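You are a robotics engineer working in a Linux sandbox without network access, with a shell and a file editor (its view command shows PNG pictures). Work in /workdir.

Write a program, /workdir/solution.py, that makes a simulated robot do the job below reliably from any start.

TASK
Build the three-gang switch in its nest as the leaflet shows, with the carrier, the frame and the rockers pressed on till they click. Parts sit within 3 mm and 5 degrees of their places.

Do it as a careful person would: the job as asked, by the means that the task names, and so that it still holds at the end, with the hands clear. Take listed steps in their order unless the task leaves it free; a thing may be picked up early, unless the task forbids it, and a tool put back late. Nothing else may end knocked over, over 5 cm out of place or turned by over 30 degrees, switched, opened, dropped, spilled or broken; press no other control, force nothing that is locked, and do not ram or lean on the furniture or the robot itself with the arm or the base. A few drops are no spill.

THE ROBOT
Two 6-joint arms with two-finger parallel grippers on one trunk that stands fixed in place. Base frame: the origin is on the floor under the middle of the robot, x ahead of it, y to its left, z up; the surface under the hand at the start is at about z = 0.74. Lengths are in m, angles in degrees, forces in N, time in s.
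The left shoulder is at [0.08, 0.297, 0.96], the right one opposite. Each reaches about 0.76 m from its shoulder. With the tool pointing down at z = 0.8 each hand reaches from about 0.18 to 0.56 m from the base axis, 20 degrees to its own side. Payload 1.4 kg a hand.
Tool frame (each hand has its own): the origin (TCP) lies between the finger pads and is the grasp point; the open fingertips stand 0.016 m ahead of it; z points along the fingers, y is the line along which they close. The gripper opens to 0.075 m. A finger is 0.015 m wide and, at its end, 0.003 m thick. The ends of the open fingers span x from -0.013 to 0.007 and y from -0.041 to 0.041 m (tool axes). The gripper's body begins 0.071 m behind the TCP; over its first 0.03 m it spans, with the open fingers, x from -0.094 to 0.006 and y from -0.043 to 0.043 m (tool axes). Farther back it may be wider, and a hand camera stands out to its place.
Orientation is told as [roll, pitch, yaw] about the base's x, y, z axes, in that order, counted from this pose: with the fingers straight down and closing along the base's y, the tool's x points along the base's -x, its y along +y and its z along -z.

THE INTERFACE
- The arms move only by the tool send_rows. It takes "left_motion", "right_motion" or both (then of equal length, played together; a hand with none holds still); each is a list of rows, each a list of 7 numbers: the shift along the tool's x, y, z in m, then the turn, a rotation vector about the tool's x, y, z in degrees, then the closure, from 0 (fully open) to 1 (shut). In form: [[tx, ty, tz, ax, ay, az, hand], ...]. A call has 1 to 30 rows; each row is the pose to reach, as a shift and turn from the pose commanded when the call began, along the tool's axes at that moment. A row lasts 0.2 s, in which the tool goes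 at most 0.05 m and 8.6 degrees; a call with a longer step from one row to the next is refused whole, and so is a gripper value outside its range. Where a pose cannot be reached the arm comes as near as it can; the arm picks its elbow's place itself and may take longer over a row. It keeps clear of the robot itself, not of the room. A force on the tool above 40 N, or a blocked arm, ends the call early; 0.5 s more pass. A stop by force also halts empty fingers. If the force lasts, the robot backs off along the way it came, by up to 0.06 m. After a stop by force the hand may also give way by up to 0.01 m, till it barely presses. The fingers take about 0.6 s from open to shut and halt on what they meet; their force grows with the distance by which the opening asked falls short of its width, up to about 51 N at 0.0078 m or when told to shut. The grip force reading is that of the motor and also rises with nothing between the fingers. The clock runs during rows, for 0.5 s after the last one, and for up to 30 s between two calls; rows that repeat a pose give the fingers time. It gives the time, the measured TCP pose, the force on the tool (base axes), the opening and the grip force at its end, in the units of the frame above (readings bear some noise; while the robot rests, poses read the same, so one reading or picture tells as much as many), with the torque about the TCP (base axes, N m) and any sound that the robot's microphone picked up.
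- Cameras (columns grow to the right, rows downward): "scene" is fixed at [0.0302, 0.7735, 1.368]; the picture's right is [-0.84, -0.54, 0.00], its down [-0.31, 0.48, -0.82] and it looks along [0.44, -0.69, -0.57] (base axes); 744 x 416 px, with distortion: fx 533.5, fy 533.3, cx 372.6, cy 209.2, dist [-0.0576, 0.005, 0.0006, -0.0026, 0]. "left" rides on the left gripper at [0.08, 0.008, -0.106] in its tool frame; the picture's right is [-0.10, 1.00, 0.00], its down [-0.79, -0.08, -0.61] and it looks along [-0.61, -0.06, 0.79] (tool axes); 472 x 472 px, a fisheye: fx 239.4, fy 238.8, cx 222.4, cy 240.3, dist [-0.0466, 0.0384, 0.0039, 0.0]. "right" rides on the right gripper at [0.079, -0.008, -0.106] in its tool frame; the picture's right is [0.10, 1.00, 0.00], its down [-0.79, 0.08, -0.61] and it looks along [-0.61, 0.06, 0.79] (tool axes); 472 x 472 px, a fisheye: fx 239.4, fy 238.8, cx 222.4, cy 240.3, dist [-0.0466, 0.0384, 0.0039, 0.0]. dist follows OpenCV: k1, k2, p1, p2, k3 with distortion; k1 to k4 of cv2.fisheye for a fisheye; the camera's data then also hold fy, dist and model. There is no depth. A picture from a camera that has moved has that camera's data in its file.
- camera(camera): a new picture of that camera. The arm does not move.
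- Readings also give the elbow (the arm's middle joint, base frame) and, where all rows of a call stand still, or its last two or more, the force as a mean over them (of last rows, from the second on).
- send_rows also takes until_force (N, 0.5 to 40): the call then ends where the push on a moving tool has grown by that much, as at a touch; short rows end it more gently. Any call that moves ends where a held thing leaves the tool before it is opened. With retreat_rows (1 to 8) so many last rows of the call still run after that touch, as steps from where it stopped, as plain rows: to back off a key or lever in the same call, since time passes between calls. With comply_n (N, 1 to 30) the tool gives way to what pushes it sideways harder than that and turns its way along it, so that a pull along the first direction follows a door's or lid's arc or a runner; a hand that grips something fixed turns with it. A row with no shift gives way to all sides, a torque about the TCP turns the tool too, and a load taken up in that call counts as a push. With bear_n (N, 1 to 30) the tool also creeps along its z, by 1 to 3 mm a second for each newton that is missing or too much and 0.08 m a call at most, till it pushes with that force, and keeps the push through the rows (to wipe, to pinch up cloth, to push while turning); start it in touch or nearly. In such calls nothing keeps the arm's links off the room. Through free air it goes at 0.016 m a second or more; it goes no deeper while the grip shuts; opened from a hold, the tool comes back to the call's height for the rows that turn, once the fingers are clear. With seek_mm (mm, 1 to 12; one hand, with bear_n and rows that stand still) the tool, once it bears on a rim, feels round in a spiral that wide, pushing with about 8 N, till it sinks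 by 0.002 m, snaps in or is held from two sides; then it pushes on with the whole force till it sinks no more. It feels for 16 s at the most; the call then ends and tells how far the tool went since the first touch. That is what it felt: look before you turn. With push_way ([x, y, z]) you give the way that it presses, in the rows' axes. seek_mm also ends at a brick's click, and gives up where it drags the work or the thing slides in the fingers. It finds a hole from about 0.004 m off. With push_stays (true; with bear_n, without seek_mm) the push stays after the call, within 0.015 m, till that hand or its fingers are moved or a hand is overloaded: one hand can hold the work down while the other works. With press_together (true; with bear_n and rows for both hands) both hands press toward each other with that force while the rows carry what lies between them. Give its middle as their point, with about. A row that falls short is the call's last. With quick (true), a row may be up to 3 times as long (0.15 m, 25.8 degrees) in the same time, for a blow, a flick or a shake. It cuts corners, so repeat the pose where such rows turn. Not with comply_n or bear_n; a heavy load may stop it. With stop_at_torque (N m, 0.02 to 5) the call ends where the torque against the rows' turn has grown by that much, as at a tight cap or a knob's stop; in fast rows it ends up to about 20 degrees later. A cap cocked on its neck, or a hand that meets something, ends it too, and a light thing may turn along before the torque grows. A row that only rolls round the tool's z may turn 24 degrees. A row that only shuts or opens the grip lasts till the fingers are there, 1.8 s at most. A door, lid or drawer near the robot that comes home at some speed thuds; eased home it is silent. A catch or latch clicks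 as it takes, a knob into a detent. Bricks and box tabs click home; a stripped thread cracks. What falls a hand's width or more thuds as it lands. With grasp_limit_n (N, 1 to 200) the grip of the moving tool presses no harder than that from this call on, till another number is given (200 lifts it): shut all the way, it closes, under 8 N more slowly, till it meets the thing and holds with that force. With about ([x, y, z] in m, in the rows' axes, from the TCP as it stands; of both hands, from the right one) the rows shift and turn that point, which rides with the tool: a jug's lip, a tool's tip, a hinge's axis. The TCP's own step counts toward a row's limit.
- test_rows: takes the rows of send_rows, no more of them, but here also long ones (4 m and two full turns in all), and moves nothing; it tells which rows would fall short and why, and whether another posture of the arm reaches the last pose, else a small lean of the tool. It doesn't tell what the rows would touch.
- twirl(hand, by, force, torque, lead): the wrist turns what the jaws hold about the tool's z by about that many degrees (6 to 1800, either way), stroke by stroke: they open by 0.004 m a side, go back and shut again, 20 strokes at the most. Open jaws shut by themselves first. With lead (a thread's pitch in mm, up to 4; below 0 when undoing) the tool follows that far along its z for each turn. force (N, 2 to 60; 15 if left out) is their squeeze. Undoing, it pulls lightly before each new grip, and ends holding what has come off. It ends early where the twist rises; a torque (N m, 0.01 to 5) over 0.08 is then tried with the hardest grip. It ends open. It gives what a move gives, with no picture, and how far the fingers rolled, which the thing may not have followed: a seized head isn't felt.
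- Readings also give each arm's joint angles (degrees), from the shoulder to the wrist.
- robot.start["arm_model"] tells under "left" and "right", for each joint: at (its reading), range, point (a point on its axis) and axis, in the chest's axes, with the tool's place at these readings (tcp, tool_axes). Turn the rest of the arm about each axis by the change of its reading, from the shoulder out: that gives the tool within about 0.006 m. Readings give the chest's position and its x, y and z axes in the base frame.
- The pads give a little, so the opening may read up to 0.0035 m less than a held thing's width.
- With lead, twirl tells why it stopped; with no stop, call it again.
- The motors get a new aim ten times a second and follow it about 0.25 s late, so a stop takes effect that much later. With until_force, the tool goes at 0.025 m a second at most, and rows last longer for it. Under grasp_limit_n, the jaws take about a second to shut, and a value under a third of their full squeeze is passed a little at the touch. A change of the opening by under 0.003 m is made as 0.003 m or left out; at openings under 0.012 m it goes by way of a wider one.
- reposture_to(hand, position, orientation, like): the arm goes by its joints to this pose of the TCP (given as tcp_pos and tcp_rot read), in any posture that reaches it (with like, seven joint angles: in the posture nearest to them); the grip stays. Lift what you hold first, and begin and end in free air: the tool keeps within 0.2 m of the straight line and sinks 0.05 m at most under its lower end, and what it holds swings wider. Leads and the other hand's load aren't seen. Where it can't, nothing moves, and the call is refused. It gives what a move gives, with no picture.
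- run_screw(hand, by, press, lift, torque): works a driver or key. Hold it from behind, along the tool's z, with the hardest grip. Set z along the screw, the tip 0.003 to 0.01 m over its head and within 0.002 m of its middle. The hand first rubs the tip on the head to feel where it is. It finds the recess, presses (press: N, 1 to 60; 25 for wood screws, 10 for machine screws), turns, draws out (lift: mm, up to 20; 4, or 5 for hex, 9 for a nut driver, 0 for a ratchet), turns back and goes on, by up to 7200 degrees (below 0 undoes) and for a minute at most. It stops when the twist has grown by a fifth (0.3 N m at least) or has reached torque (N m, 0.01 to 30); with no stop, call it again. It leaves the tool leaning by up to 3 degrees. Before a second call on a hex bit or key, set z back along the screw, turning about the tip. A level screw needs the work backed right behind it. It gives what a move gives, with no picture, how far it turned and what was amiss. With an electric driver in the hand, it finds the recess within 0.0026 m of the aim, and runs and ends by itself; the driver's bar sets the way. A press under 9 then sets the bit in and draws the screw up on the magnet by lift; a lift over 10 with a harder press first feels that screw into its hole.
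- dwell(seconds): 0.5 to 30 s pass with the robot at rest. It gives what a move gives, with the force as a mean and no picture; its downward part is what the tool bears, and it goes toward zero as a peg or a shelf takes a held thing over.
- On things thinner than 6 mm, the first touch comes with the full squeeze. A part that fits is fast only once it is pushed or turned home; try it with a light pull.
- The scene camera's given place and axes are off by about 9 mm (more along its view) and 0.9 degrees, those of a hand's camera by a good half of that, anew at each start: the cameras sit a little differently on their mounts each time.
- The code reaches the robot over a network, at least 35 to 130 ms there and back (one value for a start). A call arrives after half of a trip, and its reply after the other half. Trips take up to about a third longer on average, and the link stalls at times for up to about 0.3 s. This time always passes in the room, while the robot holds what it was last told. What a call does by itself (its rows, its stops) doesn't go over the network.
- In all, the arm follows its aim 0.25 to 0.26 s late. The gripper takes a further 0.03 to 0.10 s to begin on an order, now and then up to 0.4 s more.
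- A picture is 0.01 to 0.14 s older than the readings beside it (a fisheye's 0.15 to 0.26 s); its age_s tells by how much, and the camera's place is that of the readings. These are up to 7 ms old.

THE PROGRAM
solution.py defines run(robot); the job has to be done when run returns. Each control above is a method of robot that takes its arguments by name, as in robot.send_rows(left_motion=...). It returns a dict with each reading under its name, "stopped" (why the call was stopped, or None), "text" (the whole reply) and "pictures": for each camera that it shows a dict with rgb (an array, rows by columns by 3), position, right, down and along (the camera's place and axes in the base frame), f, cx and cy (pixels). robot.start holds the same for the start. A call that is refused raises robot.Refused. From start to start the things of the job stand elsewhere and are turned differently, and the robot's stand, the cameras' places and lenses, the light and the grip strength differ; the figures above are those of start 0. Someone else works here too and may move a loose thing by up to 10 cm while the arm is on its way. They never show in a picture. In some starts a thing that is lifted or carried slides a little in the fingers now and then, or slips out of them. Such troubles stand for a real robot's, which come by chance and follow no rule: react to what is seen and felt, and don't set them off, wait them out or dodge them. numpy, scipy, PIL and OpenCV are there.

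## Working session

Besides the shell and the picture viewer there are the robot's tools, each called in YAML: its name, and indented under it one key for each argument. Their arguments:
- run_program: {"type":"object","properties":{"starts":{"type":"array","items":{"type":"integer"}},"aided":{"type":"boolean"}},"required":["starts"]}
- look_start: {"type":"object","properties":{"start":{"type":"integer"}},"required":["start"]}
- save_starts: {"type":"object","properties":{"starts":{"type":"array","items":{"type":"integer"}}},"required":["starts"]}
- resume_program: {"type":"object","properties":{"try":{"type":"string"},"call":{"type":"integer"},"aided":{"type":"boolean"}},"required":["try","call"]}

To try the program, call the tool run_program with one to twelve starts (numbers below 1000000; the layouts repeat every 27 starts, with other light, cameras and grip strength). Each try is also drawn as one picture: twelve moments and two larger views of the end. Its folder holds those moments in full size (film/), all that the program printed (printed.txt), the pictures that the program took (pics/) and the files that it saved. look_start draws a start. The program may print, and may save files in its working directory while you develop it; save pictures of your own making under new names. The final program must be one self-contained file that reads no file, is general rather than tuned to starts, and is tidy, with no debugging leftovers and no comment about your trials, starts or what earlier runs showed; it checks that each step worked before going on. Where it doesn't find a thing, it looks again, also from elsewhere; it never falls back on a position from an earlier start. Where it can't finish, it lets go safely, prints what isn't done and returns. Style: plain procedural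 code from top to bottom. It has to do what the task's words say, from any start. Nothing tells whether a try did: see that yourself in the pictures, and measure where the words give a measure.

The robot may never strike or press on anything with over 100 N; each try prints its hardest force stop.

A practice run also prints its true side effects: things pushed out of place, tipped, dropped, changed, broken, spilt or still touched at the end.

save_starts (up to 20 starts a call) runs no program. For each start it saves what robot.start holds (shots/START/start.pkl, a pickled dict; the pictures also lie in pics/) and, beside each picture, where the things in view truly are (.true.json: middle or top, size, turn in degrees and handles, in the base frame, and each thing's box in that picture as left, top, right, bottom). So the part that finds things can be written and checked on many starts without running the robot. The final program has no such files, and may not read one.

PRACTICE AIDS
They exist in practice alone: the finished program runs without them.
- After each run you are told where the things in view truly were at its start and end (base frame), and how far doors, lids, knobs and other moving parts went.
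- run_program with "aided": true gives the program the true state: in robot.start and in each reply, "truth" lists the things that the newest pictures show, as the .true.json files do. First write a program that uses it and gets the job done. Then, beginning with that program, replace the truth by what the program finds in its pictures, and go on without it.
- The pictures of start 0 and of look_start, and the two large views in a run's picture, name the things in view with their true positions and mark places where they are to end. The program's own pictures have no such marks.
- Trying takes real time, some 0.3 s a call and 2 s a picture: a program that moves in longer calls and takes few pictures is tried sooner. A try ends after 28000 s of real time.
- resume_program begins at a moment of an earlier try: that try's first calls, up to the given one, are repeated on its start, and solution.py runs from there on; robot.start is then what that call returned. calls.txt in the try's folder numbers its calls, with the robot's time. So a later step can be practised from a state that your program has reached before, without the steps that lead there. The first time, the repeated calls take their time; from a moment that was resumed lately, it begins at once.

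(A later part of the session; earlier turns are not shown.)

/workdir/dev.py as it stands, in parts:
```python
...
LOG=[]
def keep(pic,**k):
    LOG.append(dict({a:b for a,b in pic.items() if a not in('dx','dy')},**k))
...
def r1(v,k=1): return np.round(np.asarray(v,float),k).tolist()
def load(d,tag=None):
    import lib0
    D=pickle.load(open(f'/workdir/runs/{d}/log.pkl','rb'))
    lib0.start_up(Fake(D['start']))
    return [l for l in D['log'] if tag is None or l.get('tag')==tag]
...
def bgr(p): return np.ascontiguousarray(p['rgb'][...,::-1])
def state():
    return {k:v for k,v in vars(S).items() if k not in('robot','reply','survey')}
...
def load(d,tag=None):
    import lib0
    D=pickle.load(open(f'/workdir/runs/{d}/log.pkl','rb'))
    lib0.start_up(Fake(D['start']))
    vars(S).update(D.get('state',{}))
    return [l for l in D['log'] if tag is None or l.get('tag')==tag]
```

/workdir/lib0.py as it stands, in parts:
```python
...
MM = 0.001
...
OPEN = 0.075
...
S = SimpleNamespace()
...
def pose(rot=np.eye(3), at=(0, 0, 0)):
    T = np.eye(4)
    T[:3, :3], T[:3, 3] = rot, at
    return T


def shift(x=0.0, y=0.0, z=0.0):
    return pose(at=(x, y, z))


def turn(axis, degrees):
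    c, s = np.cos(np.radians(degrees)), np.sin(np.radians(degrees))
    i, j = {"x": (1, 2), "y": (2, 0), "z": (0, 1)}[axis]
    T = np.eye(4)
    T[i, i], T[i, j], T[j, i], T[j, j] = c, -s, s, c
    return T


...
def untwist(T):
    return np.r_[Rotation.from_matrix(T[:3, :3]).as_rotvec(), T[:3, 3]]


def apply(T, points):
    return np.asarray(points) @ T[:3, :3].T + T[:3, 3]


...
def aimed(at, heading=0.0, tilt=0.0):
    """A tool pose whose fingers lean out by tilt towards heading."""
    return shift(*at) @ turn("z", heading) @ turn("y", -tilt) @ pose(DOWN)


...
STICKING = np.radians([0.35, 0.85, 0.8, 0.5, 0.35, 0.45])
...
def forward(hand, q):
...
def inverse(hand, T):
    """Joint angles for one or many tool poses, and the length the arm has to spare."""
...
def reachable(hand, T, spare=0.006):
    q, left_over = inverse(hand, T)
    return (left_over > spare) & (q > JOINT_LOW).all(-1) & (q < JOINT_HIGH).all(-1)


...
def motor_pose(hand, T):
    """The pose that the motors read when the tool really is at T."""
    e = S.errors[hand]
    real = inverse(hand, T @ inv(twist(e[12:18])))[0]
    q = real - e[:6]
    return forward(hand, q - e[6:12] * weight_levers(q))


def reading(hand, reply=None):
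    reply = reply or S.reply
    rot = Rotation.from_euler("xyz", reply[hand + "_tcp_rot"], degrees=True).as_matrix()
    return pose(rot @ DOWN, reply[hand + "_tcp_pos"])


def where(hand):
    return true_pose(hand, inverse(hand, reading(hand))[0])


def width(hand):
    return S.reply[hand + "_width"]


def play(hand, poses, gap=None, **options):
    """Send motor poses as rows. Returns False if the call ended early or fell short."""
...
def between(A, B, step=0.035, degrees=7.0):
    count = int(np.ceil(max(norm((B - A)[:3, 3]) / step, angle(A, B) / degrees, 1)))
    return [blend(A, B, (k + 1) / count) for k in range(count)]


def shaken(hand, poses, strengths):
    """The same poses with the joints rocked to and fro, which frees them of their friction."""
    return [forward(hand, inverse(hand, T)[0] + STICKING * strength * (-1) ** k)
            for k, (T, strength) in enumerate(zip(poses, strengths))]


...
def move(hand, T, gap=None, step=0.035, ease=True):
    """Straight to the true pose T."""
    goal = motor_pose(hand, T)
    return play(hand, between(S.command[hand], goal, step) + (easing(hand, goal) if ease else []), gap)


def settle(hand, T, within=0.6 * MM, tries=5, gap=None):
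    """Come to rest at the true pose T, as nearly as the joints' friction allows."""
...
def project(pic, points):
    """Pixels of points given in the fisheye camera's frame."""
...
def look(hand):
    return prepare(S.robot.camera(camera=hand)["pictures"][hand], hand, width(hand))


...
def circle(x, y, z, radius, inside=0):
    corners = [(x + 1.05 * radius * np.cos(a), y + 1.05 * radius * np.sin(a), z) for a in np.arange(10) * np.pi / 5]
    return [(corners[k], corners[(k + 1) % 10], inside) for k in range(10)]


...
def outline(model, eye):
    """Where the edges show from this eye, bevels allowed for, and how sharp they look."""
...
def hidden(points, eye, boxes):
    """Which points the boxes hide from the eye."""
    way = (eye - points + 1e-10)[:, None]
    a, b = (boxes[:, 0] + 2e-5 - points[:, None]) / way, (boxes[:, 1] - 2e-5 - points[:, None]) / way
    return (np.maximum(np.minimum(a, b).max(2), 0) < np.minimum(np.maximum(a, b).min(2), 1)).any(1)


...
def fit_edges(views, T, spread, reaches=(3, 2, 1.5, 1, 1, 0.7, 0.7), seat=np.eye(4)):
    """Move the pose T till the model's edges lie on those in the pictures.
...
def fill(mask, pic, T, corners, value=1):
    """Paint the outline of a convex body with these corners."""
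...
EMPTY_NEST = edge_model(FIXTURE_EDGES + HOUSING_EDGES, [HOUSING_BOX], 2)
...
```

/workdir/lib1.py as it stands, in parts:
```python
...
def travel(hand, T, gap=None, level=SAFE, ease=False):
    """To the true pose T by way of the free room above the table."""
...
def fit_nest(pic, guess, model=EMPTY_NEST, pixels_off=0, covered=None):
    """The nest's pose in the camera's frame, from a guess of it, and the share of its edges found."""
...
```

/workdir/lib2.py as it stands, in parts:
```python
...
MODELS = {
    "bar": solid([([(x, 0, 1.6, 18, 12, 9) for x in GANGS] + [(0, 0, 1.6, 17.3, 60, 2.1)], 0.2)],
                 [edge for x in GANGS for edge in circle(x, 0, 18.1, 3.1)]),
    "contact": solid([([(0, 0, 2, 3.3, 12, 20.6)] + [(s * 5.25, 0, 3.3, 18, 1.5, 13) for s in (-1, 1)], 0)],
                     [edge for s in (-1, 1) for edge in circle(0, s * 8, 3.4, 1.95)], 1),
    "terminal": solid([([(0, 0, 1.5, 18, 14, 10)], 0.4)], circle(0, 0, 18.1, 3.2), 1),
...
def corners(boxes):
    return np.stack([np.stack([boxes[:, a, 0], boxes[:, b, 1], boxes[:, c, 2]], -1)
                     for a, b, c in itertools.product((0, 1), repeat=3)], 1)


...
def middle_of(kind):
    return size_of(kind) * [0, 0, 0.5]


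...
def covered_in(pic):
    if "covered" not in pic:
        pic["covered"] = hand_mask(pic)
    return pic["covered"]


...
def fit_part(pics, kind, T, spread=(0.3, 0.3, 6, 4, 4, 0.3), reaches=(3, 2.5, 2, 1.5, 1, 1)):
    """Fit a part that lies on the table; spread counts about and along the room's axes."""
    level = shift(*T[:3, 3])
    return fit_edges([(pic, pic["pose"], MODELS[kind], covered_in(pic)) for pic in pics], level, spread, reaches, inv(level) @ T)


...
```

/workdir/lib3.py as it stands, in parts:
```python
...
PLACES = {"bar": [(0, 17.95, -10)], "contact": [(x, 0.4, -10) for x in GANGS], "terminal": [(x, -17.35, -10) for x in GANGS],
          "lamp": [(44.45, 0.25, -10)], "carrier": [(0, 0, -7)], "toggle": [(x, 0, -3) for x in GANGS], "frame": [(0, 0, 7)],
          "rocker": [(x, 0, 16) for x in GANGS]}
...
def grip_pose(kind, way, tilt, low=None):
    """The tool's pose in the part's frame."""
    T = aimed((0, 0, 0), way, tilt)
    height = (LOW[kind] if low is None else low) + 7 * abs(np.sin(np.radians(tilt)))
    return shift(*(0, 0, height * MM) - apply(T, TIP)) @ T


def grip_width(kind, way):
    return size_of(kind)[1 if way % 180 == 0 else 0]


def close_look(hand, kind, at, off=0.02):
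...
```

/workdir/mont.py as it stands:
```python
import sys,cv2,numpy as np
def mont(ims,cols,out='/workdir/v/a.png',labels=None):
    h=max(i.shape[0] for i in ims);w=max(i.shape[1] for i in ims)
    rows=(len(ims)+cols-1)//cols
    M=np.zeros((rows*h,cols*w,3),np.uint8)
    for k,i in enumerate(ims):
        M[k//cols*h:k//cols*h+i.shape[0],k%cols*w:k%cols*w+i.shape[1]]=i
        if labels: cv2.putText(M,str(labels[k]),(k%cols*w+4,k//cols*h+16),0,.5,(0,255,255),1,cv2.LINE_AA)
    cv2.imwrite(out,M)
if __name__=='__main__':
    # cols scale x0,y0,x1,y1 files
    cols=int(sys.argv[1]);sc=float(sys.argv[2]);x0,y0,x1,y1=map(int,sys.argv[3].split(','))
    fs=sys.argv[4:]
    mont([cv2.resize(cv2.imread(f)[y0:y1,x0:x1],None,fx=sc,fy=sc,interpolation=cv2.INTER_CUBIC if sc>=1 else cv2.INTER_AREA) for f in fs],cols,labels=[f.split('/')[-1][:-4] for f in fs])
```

```bash
cd /workdir && cat >> dev.py <<'E'
def resume(robot,d):
    import lib0
    D=pickle.load(open(f'/workdir/runs/{d}/log.pkl','rb'))
    vars(S).update(D['state']);S.robot=robot;S.reply=D.get('reply') or D['start'];S.start0=D['start']
def dump():
    st=getattr(S,'start0',None) or dict(S.robot.start)
    pickle.dump(dict(start=st,log=LOG,state={k:v for k,v in state().items() if k!='start0'},reply={k:v for k,v in S.reply.items() if k!='pictures'}),open('log.pkl','wb'))
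def tw(T): 
    v=untwist(T);return '[%.1f %.1f %.1f|%.1f %.1f %.1f]'%(*(v[3:]*1000),*np.degrees(v[:3]))
from lib0 import untwist
E
cat > exp.py <<'E'
from lib3 import *
from dev import *
def sound():
    return ' '.join(l for l in S.reply['text'].split('\n') if 'sound' in l.lower() or 'heard' in l.lower() or 'click' in l.lower())+(' STOP '+str(S.reply['stopped']) if S.reply['stopped'] else '')
def force(h): return r1(S.reply[h+'_ft_force'],0)
def pick(h,kind,xy,way,tilt,low=None):
    pic,(a,b,T)=close_look(h,kind,np.array([*xy,.75]));keep(pic,tag='close')
    G=grip_pose(kind,way,tilt,low)
    T=max((T,T@turn('z',180)),key=lambda U:reachable(h,U@G)*10-abs(inverse(h,U@G)[0][5]))
    w=grip_width(kind,way);gap=min(OPEN,w+.016)
    travel(h,shift(z=.022)@T@G,gap,ease=True)
    pic=look(h);keep(pic,tag='pre');T2,s=fit_part([pic],kind,T,reaches=(6,5,4,3,2,1.5,1,1));print(kind,'close %.2f %.2f'%(a,b),'pre %.2f'%s,tw(inv(T)@T2));T=T2
    settle(h,shift(z=.022)@T@G,1*MM,2)
    settle(h,T@G,.8*MM)
    pic=look(h);keep(pic,tag='at');T2,s=fit_part([pic],kind,T);print(' at %.2f'%s,tw(inv(T)@T2),'grip off',tw(inv(T2)@where(h)@inv(G)));T=T2
    play(h,[S.command[h]],0);play(h,[S.command[h]]*2)
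    pic=look(h);keep(pic,tag='shut');T2,s=fit_part([pic],kind,T,(2,2,4,2,2,.3));print(' shut %.2f'%s,tw(inv(T)@T2),'w',width(h),S.reply[h+'_grip_force'],'in hand vs plan',tw(inv(inv(G))@inv(where(h))@T2))
    S.held=inv(where(h))@T2
    move(h,shift(z=.04)@where(h),ease=False)
    in_hand(h,kind,'lifted')
def in_hand(h,kind,tag,pic=None):
    pic=pic or look(h);keep(pic,tag=tag,held=S.held)
    c=apply(S.held,middle_of(kind));z=c-S.mount[h][:3,3];z/=norm(z);x=np.cross([0,1,0],z);x/=norm(x)
    F=pose(np.column_stack([x,np.cross(z,x),z]),c)
    H,s=fit_edges([(pic,S.mount[h],MODELS[kind],covered_in(pic))],F,(1,2,1,1.5,1,.3),seat=inv(F)@S.held)
    print(' ',tag,'%.2f'%s,tw(inv(S.held)@H),'w',width(h));S.held=H
def nest_look(h,kind,tag='hover',model=EMPTY_NEST,off=6):
    pic=look(h);keep(pic,tag=tag,held=S.held)
    cov=covered_in(pic).astype(np.uint8)
    for box in corners(MODELS[kind].boxes+np.array([-1,1])[:,None]*1.5*MM): fill(cov,pic,inv(S.mount[h])@S.held,box)
    N,s=fit_nest(pic,inv(pic['pose'])@S.nest,model,off,cov>0)
    return pic['pose']@N,s,pic
E
cat > solution.py <<'E'
import sys;sys.path.insert(0,'/workdir')
from exp import *
def run(robot):
  try:
    resume(robot,'011_start18');h='left';kind='terminal'
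    pick(h,kind,(.488,.363),90,22)
    P=np.array(PLACES[kind][0])*MM
    def goal(N,dx=0,dy=0,z=0): return N@shift(P[0]+dx*MM,P[1]+dy*MM,z*MM)@inv(S.held)
    if not reachable(h,goal(S.nest)): S.held=S.held@turn('z',180)
    travel(h,goal(S.nest,z=12),ease=True)
    N,s,pic=nest_look(h,kind);print('nest %.2f'%s,tw(inv(S.nest)@N));in_hand(h,kind,'hover',pic)
    for dx,dy in[(0,0),(1,0),(-1,0),(0,1),(0,-1),(2,0),(-2,0),(0,2),(0,-2)]:
        settle(h,goal(N,dx,dy,4),.4*MM,3)
        N2,s,pic=nest_look(h,kind,off=0);N=N2
        rel=lambda:tw(inv(N@shift(P[0],P[1],0))@where(h)@S.held)
        a=rel()
        path=[motor_pose(h,goal(N,dx,dy,z)) for z in np.linspace(4,-9,20)]
        play(h,shaken(h,path,[.9]*20)+[path[-1]]);b=rel();f=force(h)
        N3,s3,pic=nest_look(h,kind,'down',off=0)
        print((dx,dy),'%.2f'%s,a,'->',b,f,sound(),'seen',tw(inv(N3@shift(P[0],P[1],0))@where(h)@S.held))
        move(h,goal(N,dx,dy,5),step=.004,ease=False)
    in_hand(h,kind,'end')
  finally: dump()
E
```

```text
(no output)
```

resume_program:
  try: "011_start18"
  call: 70

```text
start 18: the program ran to its end; ended at 322 s after 81 calls; force stops 0; side effects: gang terminal0 is still touched; picture: runs/012_start18/film.png
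truly, at the start (base frame, m): common bar middle [0.498, 0.199, 0.749], turned 39.0 degrees; neon lamp block middle [0.425, 0.092, 0.749], turned -15.0 degrees; screw terminal middle [0.488, 0.373, 0.749], turned 169.0 degrees; seesaw contact middle [0.352, -0.023, 0.749], turned 143.0 degrees; plunger toggle middle [0.65, -0.013, 0.753], turned 17.0 degrees; screw terminal middle [0.541, 0.411, 0.749], turned -100.0 degrees; seesaw contact middle [0.613, 0.186, 0.749], turned -31.0 degrees; plunger toggle middle [0.387, -0.088, 0.753], turned -50.0 degrees; screw terminal middle [0.588, -0.064, 0.749], turned -15.0 degrees; seesaw contact middle [0.439, 0.272, 0.749], turned 119.0 degrees; plunger toggle middle [0.625, -0.279, 0.753], turned -160.0 degrees; toggle carrier middle [0.399, 0.18, 0.749], turned -85.0 degrees; gold frame middle [0.512, -0.213, 0.744], turned -140.0 degrees; white rocker middle [0.376, 0.021, 0.746], turned -89.0 degrees; white rocker middle [0.739, -0.214, 0.746], turned -38.0 degrees; white rocker middle [0.531, -0.107, 0.746], turned 128.0 degrees
truly, at the end (base frame, m): common bar middle [0.498, 0.199, 0.749], turned 39.0 degrees; neon lamp block middle [0.425, 0.092, 0.749], turned -15.0 degrees; screw terminal middle [0.503, 0.058, 0.773], turned 91.0 degrees; seesaw contact middle [0.352, -0.023, 0.749], turned 143.0 degrees; plunger toggle middle [0.65, -0.013, 0.753], turned 17.0 degrees; screw terminal middle [0.541, 0.411, 0.749], turned -100.0 degrees; seesaw contact middle [0.613, 0.186, 0.749], turned -31.0 degrees; plunger toggle middle [0.387, -0.088, 0.753], turned -50.0 degrees; screw terminal middle [0.588, -0.064, 0.749], turned -15.0 degrees; seesaw contact middle [0.439, 0.272, 0.749], turned 119.0 degrees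; plunger toggle middle [0.625, -0.279, 0.753], turned -160.0 degrees; toggle carrier middle [0.399, 0.18, 0.749], turned -85.0 degrees; gold frame middle [0.512, -0.213, 0.744], turned -140.0 degrees; white rocker middle [0.376, 0.021, 0.746], turned -89.0 degrees; white rocker middle [0.739, -0.214, 0.746], turned -38.0 degrees; white rocker middle [0.531, -0.107, 0.746], turned 128.0 degrees
terminal close 0.72 0.84 pre 0.84 [-0.3 -0.7 0.0|-0.0 0.0 -3.0]
 at 0.83 [0.4 -1.9 0.1|0.0 0.0 -0.3] grip off [-0.6 2.1 0.0|-0.1 0.0 0.2]
 shut 0.79 [-1.3 0.3 0.1|-0.3 0.7 -0.1] w 0.0126 58.3 in hand vs plan [-0.8 -2.0 -0.2|-0.2 0.7 -0.3]
  lifted 0.72 [0.4 -0.3 -0.3|-0.0 -0.3 -0.2] w 0.0126
nest 0.81 [-0.4 -1.9 -2.6|-0.1 0.3 0.1]
  hover 0.69 [0.0 -0.1 0.0|-0.8 -0.2 -0.2] w 0.0126
(0, 0) 0.73 [1.4 0.7 1.6|0.2 -0.0 -0.2] -> [2.2 4.9 0.4|1.0 -0.4 0.1] [4.0, -1.0, 5.0]  seen [2.5 5.0 1.2|1.1 -0.4 0.2]
(1, 0) 0.78 [0.6 1.4 6.6|-0.1 0.1 0.1] -> [3.8 6.5 0.7|1.5 -0.5 0.0] [1.0, -0.0, 4.0]  seen [4.9 6.2 1.0|1.7 -0.5 -0.0]
(-1, 0) 0.76 [0.4 -0.8 3.4|0.1 -0.0 -0.2] -> [1.5 7.8 0.1|1.7 -0.8 0.2] [-4.0, 2.0, 2.0]  seen [1.4 8.3 0.4|1.8 -0.8 0.3]
(0, 1) 0.79 [-1.8 0.8 5.2|0.1 0.1 0.3] -> [4.2 7.6 0.3|1.5 -0.8 0.0] [3.0, -2.0, 4.0]  seen [4.0 7.8 0.4|1.5 -0.7 -0.1]
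(0, -1) 0.78 [2.8 -1.1 4.4|0.3 -0.2 -0.4] -> [4.4 5.2 0.3|1.5 -0.7 -0.1] [2.0, -2.0, 4.0]  seen [3.1 6.1 0.6|1.4 -0.7 0.1]
(2, 0) 0.78 [1.8 0.6 3.0|0.1 -0.1 0.1] -> [5.7 7.2 -0.3|1.6 -0.7 -0.0] [2.0, -0.0, 4.0]  seen [5.7 7.4 -0.1|1.6 -0.7 -0.0]
(-2, 0) 0.78 [-3.3 1.3 5.2|0.1 -0.1 0.1] -> [2.3 6.1 0.3|1.3 -0.8 -0.2] [2.0, -2.0, 1.0]  seen [2.6 5.0 -0.1|1.1 -0.7 -0.3]
(0, 2) 0.78 [-0.8 2.2 4.3|-0.2 0.1 -0.2] -> [4.4 6.5 -0.0|1.1 -0.9 -0.1] [-3.0, 2.0, 3.0]  seen [3.8 7.1 -0.2|1.1 -1.1 -0.2]
(0, -2) 0.76 [-0.8 -1.5 3.7|0.0 -0.1 -0.1] -> [3.5 2.8 -0.2|1.1 -0.7 -0.1] [2.0, -1.0, 2.0]  seen [4.2 2.8 0.3|1.1 -0.6 -0.1]
  end 0.80 [-0.0 0.7 1.3|-1.3 -0.0 -0.1] w 0.0126
```

```bash
cd /workdir && cat > show.py <<'E'
from lib3 import *
from dev import *
from mont import mont
def zoom(l,kind=None,box=(160,290,165,285),sc=3.5):
    im=bgr(l);x0,x1,y0,y1=box
    im=cv2.resize(im[y0:y1,x0:x1],None,fx=sc,fy=sc,interpolation=cv2.INTER_CUBIC)
    im=(255*(im/255.)**.7).astype(np.uint8)
    if kind and 'held' in l:
        T=inv(S.mount[l['hand']])@l['held'];m=MODELS[kind];eye=inv(T)[:3,3]
        pts=outline(m,eye)[0][~hidden(m.points,eye,m.boxes)]
        for u,v in project(l,apply(T,pts)): cv2.circle(im,(int(((u-x0+.5)*sc-.5)*8),int(((v-y0+.5)*sc-.5)*8)),6,(255,0,255),-1,cv2.LINE_AA,3)
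    return im
if __name__=='__main__':
    L=load(sys.argv[1]);idx=eval(sys.argv[2]);kind=sys.argv[3] if len(sys.argv)>3 and sys.argv[3]!='-' else None
    box=eval(sys.argv[4]) if len(sys.argv)>4 else (160,290,165,285);cols=int(sys.argv[5]) if len(sys.argv)>5 else 4
    mont([zoom(L[k],kind,box,min(3.5,1800/cols/(box[1]-box[0]))) for k in idx],cols,labels=[f"{k} {L[k]['tag']}" for k in idx])
E
python show.py 012_start18 "[1,2,3,4,5,6,7,8]" terminal
```

```text
(no output)
```

View /workdir/v/a.png

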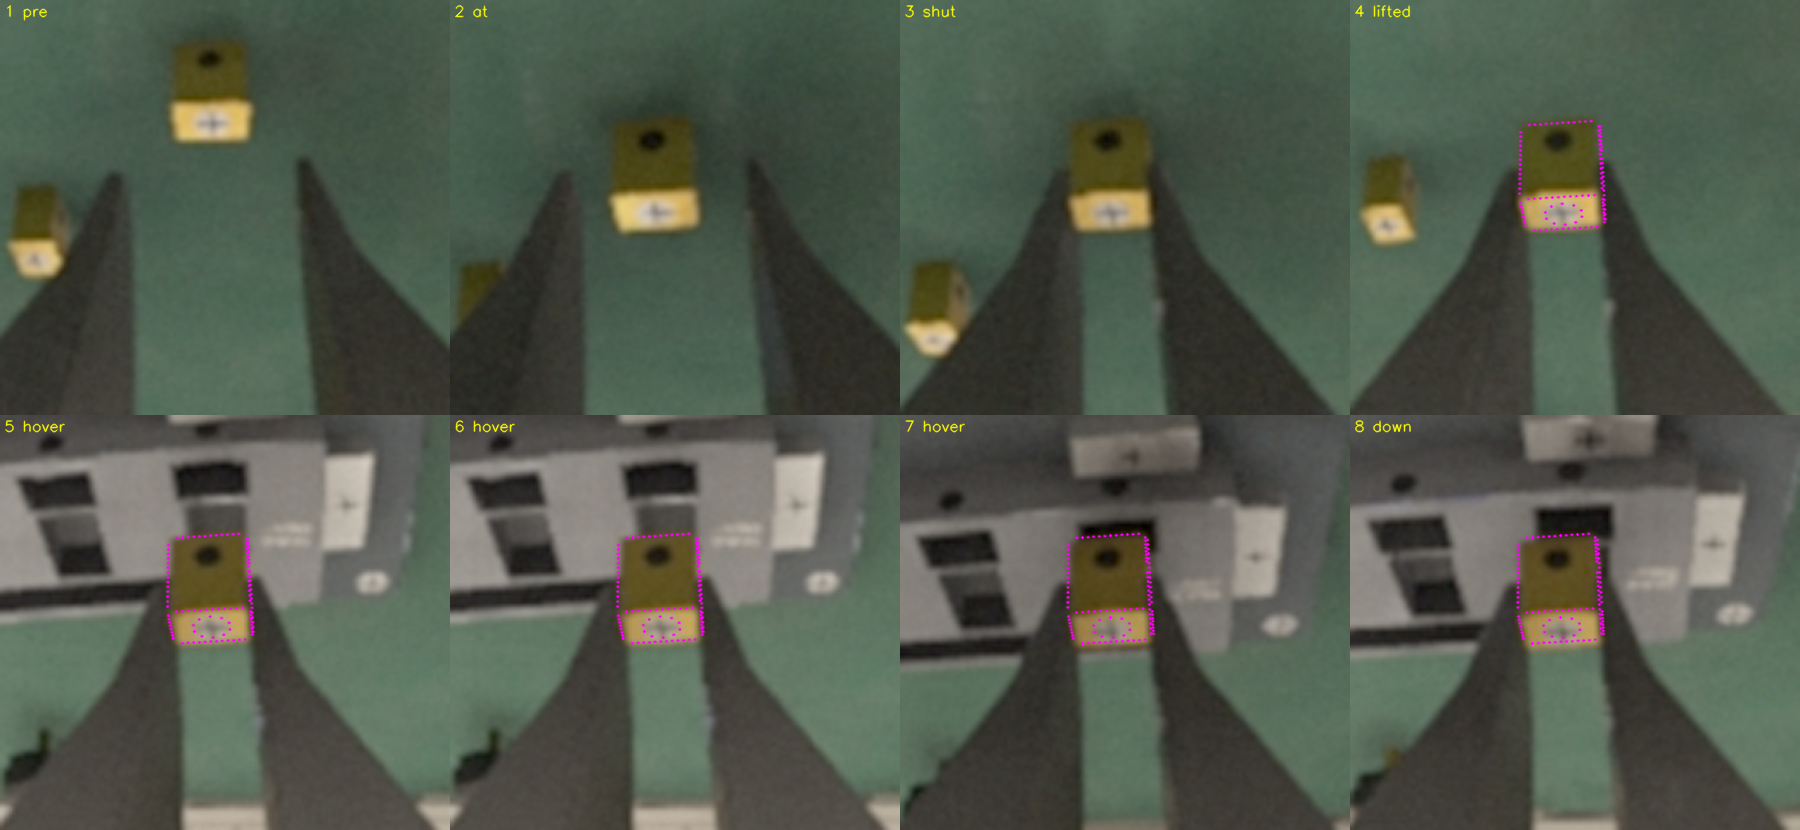

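```bash
cd /workdir && cat >> dev.py <<'E'
def plot(panels,cols=3,size=(600,330),out='/workdir/v/a.png'):
    import cv2
    from mont import mont
    C=[(200,60,0),(0,0,220),(0,150,0),(150,0,150),(0,140,200),(90,90,90),(200,160,0),(0,0,0)]
    ims=[]
    for title,series in panels:
        im=np.full((size[1],size[0],3),255,np.uint8)
        X=np.concatenate([np.asarray(s[0],float) for s in series]);Y=np.concatenate([np.asarray(s[1],float) for s in series])
        x0,x1,y0,y1=X.min(),X.max()+1e-9,Y.min(),Y.max()+1e-9
        f=lambda x,y:(int(50+(x-x0)/(x1-x0)*(size[0]-60)),int(size[1]-22-(y-y0)/(y1-y0)*(size[1]-45)))
        def ticks(a,b):
            st=10**np.floor(np.log10((b-a)/4));st*=[1,2,5,10][int(np.searchsorted([1.5,3.5,7.5],(b-a)/5/st))]
            return np.arange(np.ceil(a/st)*st,b,st)
        for t in ticks(x0,x1): cv2.line(im,f(t,y0),f(t,y1),(225,)*3);cv2.putText(im,'%g'%round(t,4),(f(t,y0)[0]-10,size[1]-6),0,.38,(0,0,0))
        for t in ticks(y0,y1): cv2.line(im,f(x0,t),f(x1,t),(225,)*3);cv2.putText(im,'%g'%round(t,4),(2,f(x0,t)[1]+4),0,.38,(0,0,0))
        for k,s in enumerate(series):
            pts=[f(a,b) for a,b in zip(s[0],s[1])]
            if len(s)<3: cv2.polylines(im,[np.array(pts)],False,C[k%8],1,cv2.LINE_AA)
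            for p in pts: cv2.circle(im,p,2,C[k%8],-1)
        cv2.putText(im,title,(55,14),0,.5,(0,0,0));ims.append(im)
    mont(ims,cols,out)
E
cat > solution.py <<'E'
import sys;sys.path.insert(0,'/workdir')
from exp import *
def run(robot):
    resume(robot,'011_start18');h='left';R={}
    T=aimed((.5,.05,.83),0,22);travel(h,T,.02,ease=True)
    q0=inverse(h,S.command[h])[0]
    def go(ds):
        play(h,[forward(h,q0+np.radians(d)) for d in ds]);return np.degrees(inverse(h,reading(h))[0]-q0)
    sg=np.array([1,1,-1,1,1,1])*np.degrees(STICKING)
    R['stair']=[(d*sg,go([d*sg]),S.reply[h+'_ft_force'],S.reply[h+'_torque']) for d in np.r_[np.arange(0,3,.1),np.arange(3,-2.5,-.1),np.arange(-2.5,1,.1)]]
    R['ramp']=[]
    for n in(1,4,12):
        for k in range(8):
            e=np.random.uniform(-.5,.5)
            go([(e-2)*sg,(e-4)*sg,(e-4)*sg]);R['ramp'].append((n,(e+1)*sg,go([(e-4+5*(i+1)/n)*sg for i in range(n)])))
    R['wait']=[go([(e+1)*sg]*5) for k in range(4)]
    pickle.dump(R,open('id.pkl','wb'));print(S.reply['text'])
E
```

```text
(no output)
```

resume_program:
  try: "011_start18"
  call: 70

```text
start 18: the program ran to its end; ended at 311 s after 174 calls; force stops 0; side effects: none; picture: runs/013_start18/film.png
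truly, at the start (base frame, m): common bar middle [0.498, 0.199, 0.749], turned 39.0 degrees; neon lamp block middle [0.425, 0.092, 0.749], turned -15.0 degrees; screw terminal middle [0.488, 0.373, 0.749], turned 169.0 degrees; seesaw contact middle [0.352, -0.023, 0.749], turned 143.0 degrees; plunger toggle middle [0.65, -0.013, 0.753], turned 17.0 degrees; screw terminal middle [0.541, 0.411, 0.749], turned -100.0 degrees; seesaw contact middle [0.613, 0.186, 0.749], turned -31.0 degrees; plunger toggle middle [0.387, -0.088, 0.753], turned -50.0 degrees; screw terminal middle [0.588, -0.064, 0.749], turned -15.0 degrees; seesaw contact middle [0.439, 0.272, 0.749], turned 119.0 degrees; plunger toggle middle [0.625, -0.279, 0.753], turned -160.0 degrees; toggle carrier middle [0.399, 0.18, 0.749], turned -85.0 degrees; gold frame middle [0.512, -0.213, 0.744], turned -140.0 degrees; white rocker middle [0.376, 0.021, 0.746], turned -89.0 degrees; white rocker middle [0.739, -0.214, 0.746], turned -38.0 degrees; white rocker middle [0.531, -0.107, 0.746], turned 128.0 degrees
truly, at the end (base frame, m): common bar middle [0.498, 0.199, 0.749], turned 39.0 degrees; neon lamp block middle [0.425, 0.092, 0.749], turned -15.0 degrees; seesaw contact middle [0.352, -0.023, 0.749], turned 143.0 degrees; plunger toggle middle [0.65, -0.013, 0.753], turned 17.0 degrees; screw terminal middle [0.541, 0.411, 0.749], turned -100.0 degrees; seesaw contact middle [0.613, 0.186, 0.749], turned -31.0 degrees; plunger toggle middle [0.387, -0.088, 0.753], turned -50.0 degrees; screw terminal middle [0.588, -0.064, 0.749], turned -15.0 degrees; seesaw contact middle [0.439, 0.272, 0.749], turned 119.0 degrees; plunger toggle middle [0.625, -0.279, 0.753], turned -160.0 degrees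; toggle carrier middle [0.399, 0.18, 0.749], turned -85.0 degrees; gold frame middle [0.512, -0.213, 0.744], turned -140.0 degrees; white rocker middle [0.376, 0.021, 0.746], turned -89.0 degrees; white rocker middle [0.739, -0.214, 0.746], turned -38.0 degrees; white rocker middle [0.531, -0.107, 0.746], turned 128.0 degrees; switch housing middle [0.518, 0.03, 0.757], turned -90.0 degrees
time_s: 310.6
left_tcp_pos: [0.5046, 0.0591, 0.8294]
left_tcp_rot: [0.2, -21.3, 3.4]
left_ft_force: [-1.4, 1.2, 0.2]
left_mean force: [-1.57, 1.15, 0.18]
left_torque: [-0.03, 0.01, -0.03]
left_width: 0.0203
left_grip_force: 0.1
left_joint angles: [29.7, 49.9, 0.0, 67.5, 44.7, 101.7, 31.3]
left_elbow: [0.253, 0.1901, 1.1303]
right_tcp_pos: [0.2797, -0.4482, 0.9171]
right_tcp_rot: [-1.0, -2.0, -16.5]
right_ft_force: [-0.4, -0.2, -0.4]
right_mean force: [0.56, -0.21, 0.18]
right_torque: [0.01, 0.01, -0.03]
right_width: 0.0745
right_grip_force: 0.1
right_joint angles: [-31.3, 7.4, 0.0, 110.8, 59.6, 90.5, -14.8]
right_elbow: [0.1058, -0.3279, 1.222]
left joints allow a turn about the tool's z of: [150.0, -80.0]
chest position: [0.0002, -0.0, 0.96]
chest axes: [[1.0, 0.0, 0.0], [0.0, 1.0, 0.0], [0.0, 0.0, 1.0]]
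```

```bash
cd /workdir && python - <<'E'
from dev import *
R=pickle.load(open('runs/013_start18/id.pkl','rb'))
c=np.array([r[0] for r in R['stair']]);q=np.array([r[1] for r in R['stair']])
plot([(f'joint {k}: q vs cmd',[(c[:,k],q[:,k]),(c[:,k],c[:,k])]) for k in range(6)])
for n in(1,4,12):
    e=np.array([r[1]-r[2] for r in R['ramp'] if r[0]==n]);print(n,r1(e.mean(0),2),r1(e.std(0),3))
print(r1(R['ramp'][-1][2],2),r1(R['wait'],2))
E
```

```text
1 [0.24, 1.01, -0.77, 0.55, 0.13, 0.24] [0.077, 0.182, 0.312, 0.184, 0.157, 0.178]
4 [0.21, 0.48, -0.14, -0.03, 0.43, 0.25] [0.047, 0.146, 0.382, 0.33, 0.056, 0.119]
12 [0.26, 0.71, -0.25, -0.05, 0.51, 0.38] [0.056, 0.294, 0.468, 0.372, 0.099, 0.14]
[-0.04, -0.45, 0.23, -0.16, -0.18, -0.27] [[-0.03, -0.29, -0.03, 0.09, -0.15, -0.23], [-0.02, -0.27, -0.04, 0.08, -0.14, -0.22], [0.08, 0.09, -0.42, 0.38, -0.07, 0.11], [0.08, 0.09, -0.42, 0.38, -0.07, 0.11]]
```

View /workdir/v/a.png

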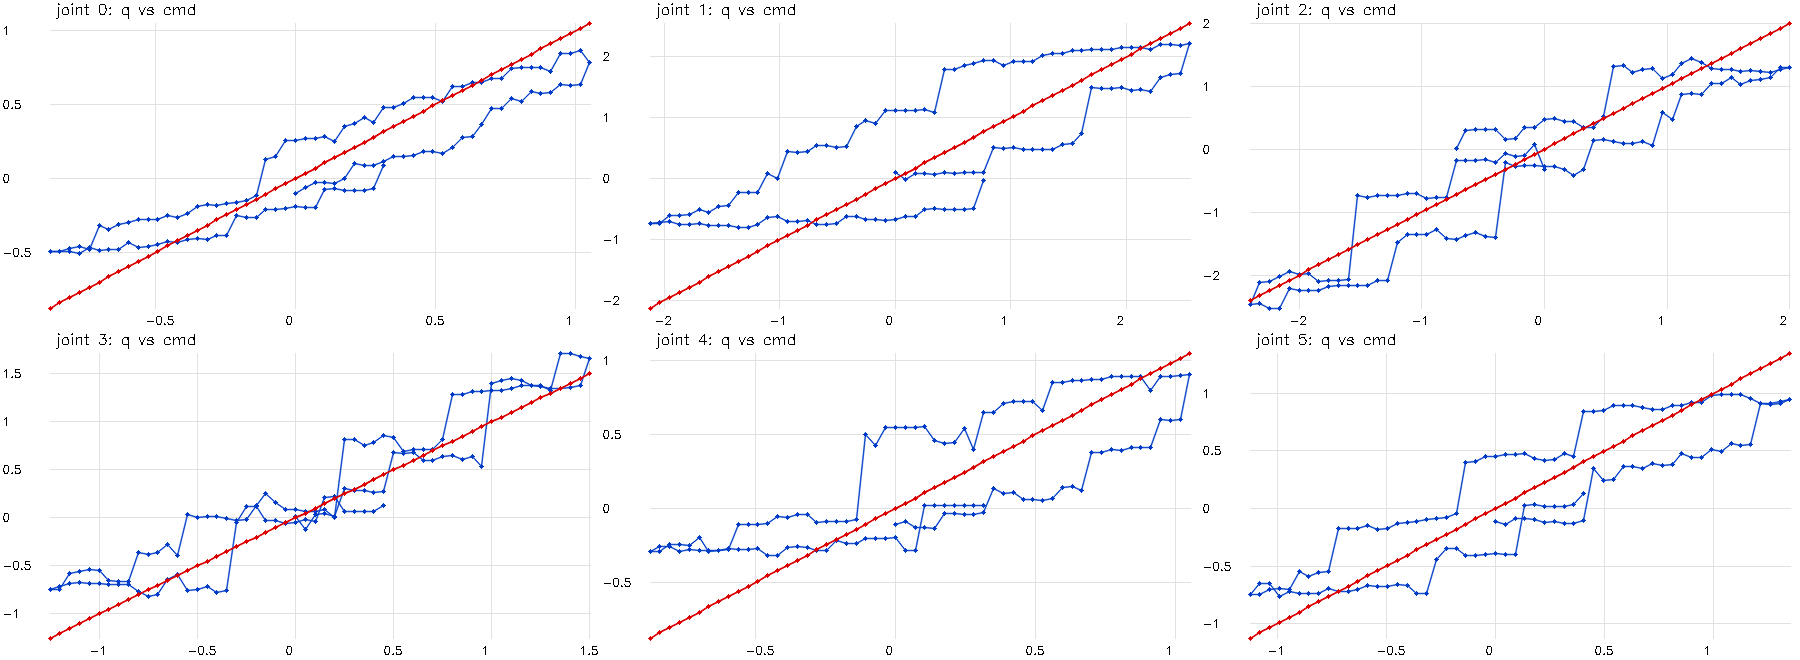

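```bash
cd /workdir && cat >> lib3.py <<'E'


def jacobian(hand, q):
    T = forward(hand, q)
    steps = [forward(hand, q + d) for d in np.eye(6) * 1e-5]
    return np.array([np.r_[(U - T)[:3, 3], untwist(U @ inv(T))[:3]] for U in steps]).T / 1e-5
E
cat > solution.py <<'E'
import sys;sys.path.insert(0,'/workdir')
from exp import *
def run(robot):
    resume(robot,'011_start18');h='left';R=[]
    K=np.array([80,80,80,10,10,10.])
    for head,tilt in((0,25),(-70,30),(0,0)):
        T=shift(.46,.48,.742)@aimed((0,0,0),head,tilt)@shift(z=-.016);travel(h,shift(z=.01)@T,.0,ease=True);move(h,T)
        q0=inverse(h,reading(h))[0];J=jacobian(h,q0);p0=reading(h)
        for F in[(0,0,-2),(0,0,-4),(0,0,-6),(0,0,-9),(0,0,-12),(2,0,-12),(-2,0,-12),(0,2,-12),(0,-2,-12),(0,0,-16),(0,0,-8),(0,0,0)]:
            qc=q0+J[:3].T@F/K
            play(h,between(S.command[h],forward(h,qc),.01,3)+[forward(h,qc)]*3)
            q=inverse(h,reading(h))[0];W=np.r_[S.reply[h+'_mean force'],S.reply[h+'_torque']]
            R.append((qc-q,jacobian(h,q).T@W))
            if tilt==25: print(F,r1(W[:3]),'moved',r1((reading(h)-p0)[:3,3]*1000),r1(np.degrees(q-q0)),'cmd',r1((forward(h,qc)-p0)[:3,3]*1000,0),sound())
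        move(h,shift(z=.03)@T,ease=False)
    E=np.array([r[0] for r in R]);Tq=np.array([r[1] for r in R])
    for k in range(6):
        c=np.polyfit(E[:,k],Tq[:,k],1);print(k,r1(c,2),'res',r1((np.polyval(c,E[:,k])-Tq[:,k]).std(),2),'range',r1(np.degrees(E[:,k].std())))
    pickle.dump(R,open('id.pkl','wb'))
E
```

```text
(no output)
```

resume_program:
  try: "011_start18"
  call: 70

```text
start 18: the program ran to its end; ended at 220 s after 47 calls; force stops 0; side effects: none; picture: runs/014_start18/film.png
truly, at the start (base frame, m): common bar middle [0.498, 0.199, 0.749], turned 39.0 degrees; neon lamp block middle [0.425, 0.092, 0.749], turned -15.0 degrees; screw terminal middle [0.488, 0.373, 0.749], turned 169.0 degrees; seesaw contact middle [0.352, -0.023, 0.749], turned 143.0 degrees; plunger toggle middle [0.65, -0.013, 0.753], turned 17.0 degrees; screw terminal middle [0.541, 0.411, 0.749], turned -100.0 degrees; seesaw contact middle [0.613, 0.186, 0.749], turned -31.0 degrees; plunger toggle middle [0.387, -0.088, 0.753], turned -50.0 degrees; screw terminal middle [0.588, -0.064, 0.749], turned -15.0 degrees; seesaw contact middle [0.439, 0.272, 0.749], turned 119.0 degrees; plunger toggle middle [0.625, -0.279, 0.753], turned -160.0 degrees; toggle carrier middle [0.399, 0.18, 0.749], turned -85.0 degrees; gold frame middle [0.512, -0.213, 0.744], turned -140.0 degrees; white rocker middle [0.376, 0.021, 0.746], turned -89.0 degrees; white rocker middle [0.739, -0.214, 0.746], turned -38.0 degrees; white rocker middle [0.531, -0.107, 0.746], turned 128.0 degrees
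truly, at the end (base frame, m): common bar middle [0.498, 0.199, 0.749], turned 39.0 degrees; neon lamp block middle [0.425, 0.092, 0.749], turned -15.0 degrees; screw terminal middle [0.488, 0.373, 0.749], turned 169.0 degrees; seesaw contact middle [0.352, -0.023, 0.749], turned 143.0 degrees; plunger toggle middle [0.65, -0.013, 0.753], turned 17.0 degrees; screw terminal middle [0.541, 0.411, 0.749], turned -100.0 degrees; seesaw contact middle [0.613, 0.186, 0.749], turned -31.0 degrees; plunger toggle middle [0.387, -0.088, 0.753], turned -50.0 degrees; screw terminal middle [0.588, -0.064, 0.749], turned -15.0 degrees; seesaw contact middle [0.439, 0.272, 0.749], turned 119.0 degrees; plunger toggle middle [0.625, -0.279, 0.753], turned -160.0 degrees; toggle carrier middle [0.399, 0.18, 0.749], turned -85.0 degrees; gold frame middle [0.512, -0.213, 0.744], turned -140.0 degrees; white rocker middle [0.376, 0.021, 0.746], turned -89.0 degrees; white rocker middle [0.739, -0.214, 0.746], turned -38.0 degrees; white rocker middle [0.531, -0.107, 0.746], turned 128.0 degrees
(0, 0, -2) [-0.1, -0.1, 1.3] moved [-0.4, 0.2, -0.3] [-0.0, -0.0, 0.1, -0.1, 0.0, 0.1] cmd [-7.0, -3.0, -6.0] 
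(0, 0, -4) [-0.3, -0.3, 3.6] moved [-0.7, 0.5, -0.6] [-0.1, 0.1, 0.0, -0.0, 0.0, -0.0] cmd [-13.0, -6.0, -12.0] 
(0, 0, -6) [0.8, 0.2, 5.8] moved [-0.9, 0.3, -0.8] [-0.1, 0.1, 0.1, -0.1, 0.0, 0.0] cmd [-20.0, -9.0, -18.0] 
(0, 0, -9) [-1.1, -0.5, 8.8] moved [-1.2, -0.3, -1.3] [-0.0, 0.2, 0.0, 0.1, 0.0, 0.0] cmd [-30.0, -14.0, -26.0] 
(0, 0, -12) [-0.2, -0.0, 10.6] moved [-1.5, -0.7, -1.6] [0.0, 0.2, -0.1, 0.3, 0.1, 0.1] cmd [-41.0, -18.0, -34.0] 
(2, 0, -12) [-2.5, -0.8, 11.8] moved [-0.7, -1.0, -1.4] [0.0, 0.2, 0.0, 0.1, -0.1, -0.0] cmd [-25.0, -15.0, -30.0] 
(-2, 0, -12) [1.5, 0.3, 11.4] moved [-3.5, 0.3, -1.9] [-0.2, 0.2, -0.1, 0.6, 0.2, 0.1] cmd [-56.0, -22.0, -38.0] 
(0, 2, -12) [-0.2, -1.7, 11.3] moved [-2.4, 1.9, -1.5] [-0.2, 0.1, 0.1, 0.1, 0.4, 0.0] cmd [-38.0, -7.0, -32.0] 
(0, -2, -12) [-0.5, 2.0, 11.3] moved [-1.4, -2.4, -1.7] [0.1, 0.2, 0.1, 0.3, -0.2, 0.1] cmd [-44.0, -30.0, -36.0] 
(0, 0, -16) [-0.8, -0.6, 14.6] moved [-2.4, -0.7, -2.3] [-0.1, 0.2, 0.1, 0.2, -0.0, 0.0] cmd [-55.0, -25.0, -44.0] 
(0, 0, -8) [-0.2, -0.2, 8.4] moved [-1.3, 0.0, -1.2] [-0.1, 0.1, 0.2, -0.1, -0.2, -0.1] cmd [-27.0, -12.0, -24.0] 
(0, 0, 0) [-0.1, -0.4, 0.2] moved [-0.2, 0.6, -0.1] [-0.1, 0.1, -0.1, 0.1, -0.1, -0.0] cmd [0.0, 0.0, 0.0] 
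0 [-83.8, 0.02] res 0.15 range 0.2
1 [-79.7, 0.13] res 0.34 range 1.3
2 [-71.85, -0.21] res 0.55 range 0.8
3 [-9.59, 0.04] res 0.23 range 2.3
4 [-10.11, 0.0] res 0.04 range 1.4
5 [-11.66, 0.0] res 0.03 range 0.2
```

```bash
cd /workdir
cat >> lib3.py <<'E'


STIFFNESS = np.array([80, 80, 80, 10, 10, 10.0])


def pushing(hand, T, force=(0, 0, 0), at=None, shake=0.0, torque=(0, 0, 0)):
    """The motor pose with which the tool, truly at T, presses with this force at that point."""
    goal = motor_pose(hand, T)
    q = inverse(hand, goal)[0]
    lever = np.zeros(3) if at is None else at - T[:3, 3]
    wrench = np.r_[force, np.cross(lever, force) + torque]
    return forward(hand, q + jacobian(hand, q).T @ wrench / STIFFNESS + STICKING * shake)
E
cat > solution.py <<'E'
import sys;sys.path.insert(0,'/workdir')
from exp import *
def run(robot):
  try:
    resume(robot,'011_start18');h='left';kind='terminal'
    pick(h,kind,(.488,.363),90,22)
    P=np.array(PLACES[kind][0])*MM
    def goal(N,dx=0,dy=0,z=0): return N@shift(P[0]+dx*MM,P[1]+dy*MM,z*MM)@inv(S.held)
    if not reachable(h,goal(S.nest)): S.held=S.held@turn('z',180)
    travel(h,goal(S.nest,z=12),ease=True)
    N,s,pic=nest_look(h,kind);print('nest %.2f'%s,tw(inv(S.nest)@N));in_hand(h,kind,'hover',pic)
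    rel=lambda:tw(inv(N@shift(P[0],P[1],0))@where(h)@S.held)
    rng=np.random.default_rng(0)
    for trial in range(14):
        dx,dy=rng.uniform(-1.5,1.5,2)
        move(h,goal(N,dx,dy,4),step=.004)
        at=(N@shift(P[0],P[1],0))[:3,3]
        play(h,[pushing(h,goal(N,dx,dy,z),(0,0,-f),at,.8*(-1)**k) for k,(z,f) in enumerate([(3,0),(2,0),(1,0),(0,0),(-.5,.5),(-.5,1),(-.5,2),(-.5,3),(-.5,4),(-.5,4)])]+[pushing(h,goal(N,dx,dy,-.5),(0,0,-4),at)])
        N,s3,pic=nest_look(h,kind,'down',off=3);a=rel();b=''
        if (inv(N)@where(h)@S.held)[2,3]>-2*MM:
            play(h,[pushing(h,goal(N,r*np.cos(k*1.05),r*np.sin(k*1.05),-.5),(0,0,-4),at,.6*(-1)**k) for k,r in enumerate(np.r_[np.linspace(2,12,22),8,4,0,0])]);b=rel()
        print(r1((dx,dy)),a,'->',b,force(h),sound())
        play(h,[pushing(h,goal(N,0,0,z),(0,0,-f),at,.8*(-1)**k) for k,(z,f) in enumerate([(-2,2),(-2,0),(0,0),(2,0),(4,0),(6,0),(8,0)])])
    in_hand(h,kind,'end')
  finally: dump()
E
```

```text
(no output)
```

resume_program:
  try: "011_start18"
  call: 70

```text
start 18: the program ran to its end; ended at 354 s after 85 calls; force stops 0; side effects: gang terminal0 is still touched; picture: runs/015_start18/film.png
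truly, at the start (base frame, m): common bar middle [0.498, 0.199, 0.749], turned 39.0 degrees; neon lamp block middle [0.425, 0.092, 0.749], turned -15.0 degrees; screw terminal middle [0.488, 0.373, 0.749], turned 169.0 degrees; seesaw contact middle [0.352, -0.023, 0.749], turned 143.0 degrees; plunger toggle middle [0.65, -0.013, 0.753], turned 17.0 degrees; screw terminal middle [0.541, 0.411, 0.749], turned -100.0 degrees; seesaw contact middle [0.613, 0.186, 0.749], turned -31.0 degrees; plunger toggle middle [0.387, -0.088, 0.753], turned -50.0 degrees; screw terminal middle [0.588, -0.064, 0.749], turned -15.0 degrees; seesaw contact middle [0.439, 0.272, 0.749], turned 119.0 degrees; plunger toggle middle [0.625, -0.279, 0.753], turned -160.0 degrees; toggle carrier middle [0.399, 0.18, 0.749], turned -85.0 degrees; gold frame middle [0.512, -0.213, 0.744], turned -140.0 degrees; white rocker middle [0.376, 0.021, 0.746], turned -89.0 degrees; white rocker middle [0.739, -0.214, 0.746], turned -38.0 degrees; white rocker middle [0.531, -0.107, 0.746], turned 128.0 degrees
truly, at the end (base frame, m): common bar middle [0.498, 0.199, 0.749], turned 39.0 degrees; neon lamp block middle [0.425, 0.092, 0.749], turned -15.0 degrees; screw terminal middle [0.496, 0.063, 0.773], turned 92.0 degrees; seesaw contact middle [0.352, -0.023, 0.749], turned 143.0 degrees; plunger toggle middle [0.65, -0.013, 0.753], turned 17.0 degrees; screw terminal middle [0.541, 0.411, 0.749], turned -100.0 degrees; seesaw contact middle [0.613, 0.186, 0.749], turned -31.0 degrees; plunger toggle middle [0.387, -0.088, 0.753], turned -50.0 degrees; screw terminal middle [0.588, -0.064, 0.749], turned -15.0 degrees; seesaw contact middle [0.439, 0.272, 0.749], turned 119.0 degrees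; plunger toggle middle [0.625, -0.279, 0.753], turned -160.0 degrees; toggle carrier middle [0.399, 0.18, 0.749], turned -85.0 degrees; gold frame middle [0.512, -0.213, 0.744], turned -140.0 degrees; white rocker middle [0.376, 0.021, 0.746], turned -89.0 degrees; white rocker middle [0.739, -0.214, 0.746], turned -38.0 degrees; white rocker middle [0.531, -0.107, 0.746], turned 128.0 degrees
terminal close 0.69 0.81 pre 0.88 [-0.5 -0.4 0.1|-0.0 0.1 -3.4]
 at 0.85 [0.4 -1.7 0.0|-0.0 0.1 -2.2] grip off [-0.0 2.2 0.5|-0.0 -0.2 2.2]
 shut 0.80 [-0.0 -0.4 0.1|-0.4 0.3 0.4] w 0.0126 58.3 in hand vs plan [-0.4 -2.3 -0.4|-0.3 0.5 -1.7]
  lifted 0.73 [0.1 -0.5 -0.5|-0.1 0.1 0.0] w 0.0126
nest 0.80 [1.2 -0.4 -0.7|0.0 0.2 -0.0]
  hover 0.75 [-0.1 -0.0 0.0|-0.3 0.0 0.0] w 0.0126
[0.4, -0.7] [1.2 0.8 1.4|0.2 -0.2 0.1] -> [-1.7 -1.7 0.7|-0.2 -0.4 0.1] [-5.0, 4.0, 1.0] 
[-1.4, -1.5] [-0.8 -3.7 -5.4|-0.1 -0.1 -0.1] ->  [2.0, -1.0, 0.0] 
[0.9, 1.2] [1.6 2.4 1.7|0.3 -0.2 0.1] -> [-1.2 0.6 1.1|-0.2 -0.1 -0.0] [-5.0, 2.0, 3.0] 
[0.3, 0.7] [0.9 2.1 0.5|0.2 -0.3 -0.5] -> [-0.9 0.4 0.3|0.3 -0.4 -0.1] [-5.0, 3.0, 0.0] 
[0.1, 1.3] [-1.2 0.8 0.5|-0.1 0.4 0.2] -> [-2.4 -3.1 -7.2|-0.6 -0.1 -0.1] [-3.0, 1.0, 1.0] 
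[0.9, -1.5] [2.0 -1.9 0.3|0.1 -0.2 -0.4] -> [-1.0 -4.1 -6.7|-1.2 -0.1 -0.2] [0.0, 0.0, -0.0] 
[1.1, -1.4] [0.4 -0.9 -0.3|-0.0 0.1 -0.2] -> [-1.6 -3.8 -6.7|-1.1 -0.0 -0.1] [2.0, -1.0, -0.0] 
[0.7, -1.0] [0.4 -3.1 -0.1|-0.5 0.2 0.0] -> [-1.4 -3.8 -6.6|-1.0 -0.2 0.1] [3.0, -2.0, -1.0] 
[1.1, 0.1] [0.2 -0.2 -0.4|-0.2 -0.1 -0.1] -> [-1.3 -4.7 -0.3|-0.9 0.0 -0.2] [-1.0, 1.0, 0.0] 
[-0.6, -0.2] [-0.9 -4.6 -5.9|-0.6 0.5 0.2] ->  [2.0, -1.0, 2.0] 
[-1.4, -1.1] [-0.1 -4.5 -8.6|-0.5 -0.1 -0.1] ->  [-1.0, 2.0, 2.0] 
[0.5, 0.4] [-0.4 -1.5 0.0|-0.4 -0.0 -0.2] -> [-1.6 -4.0 -6.2|-0.8 -0.1 -0.2] [0.0, -0.0, -0.0] 
[0.3, -0.3] [0.7 -0.7 0.1|0.2 -0.2 -0.0] -> [-1.4 -4.0 -6.1|-0.9 0.0 -0.2] [2.0, -2.0, -1.0] 
[1.5, 1.4] [0.8 2.4 -0.3|0.3 0.1 0.1] -> [-2.0 -2.6 -1.2|-0.5 -0.3 0.1] [-5.0, 2.0, 2.0] 
  end 0.65 [0.5 1.1 1.7|-0.4 -0.3 0.1] w 0.0126
```

```bash
cd /workdir && python show.py 015_start18 "[7,8,16,17,14,11,18,21]" terminal "(170,280,140,260)"
```

```text
(no output)
```

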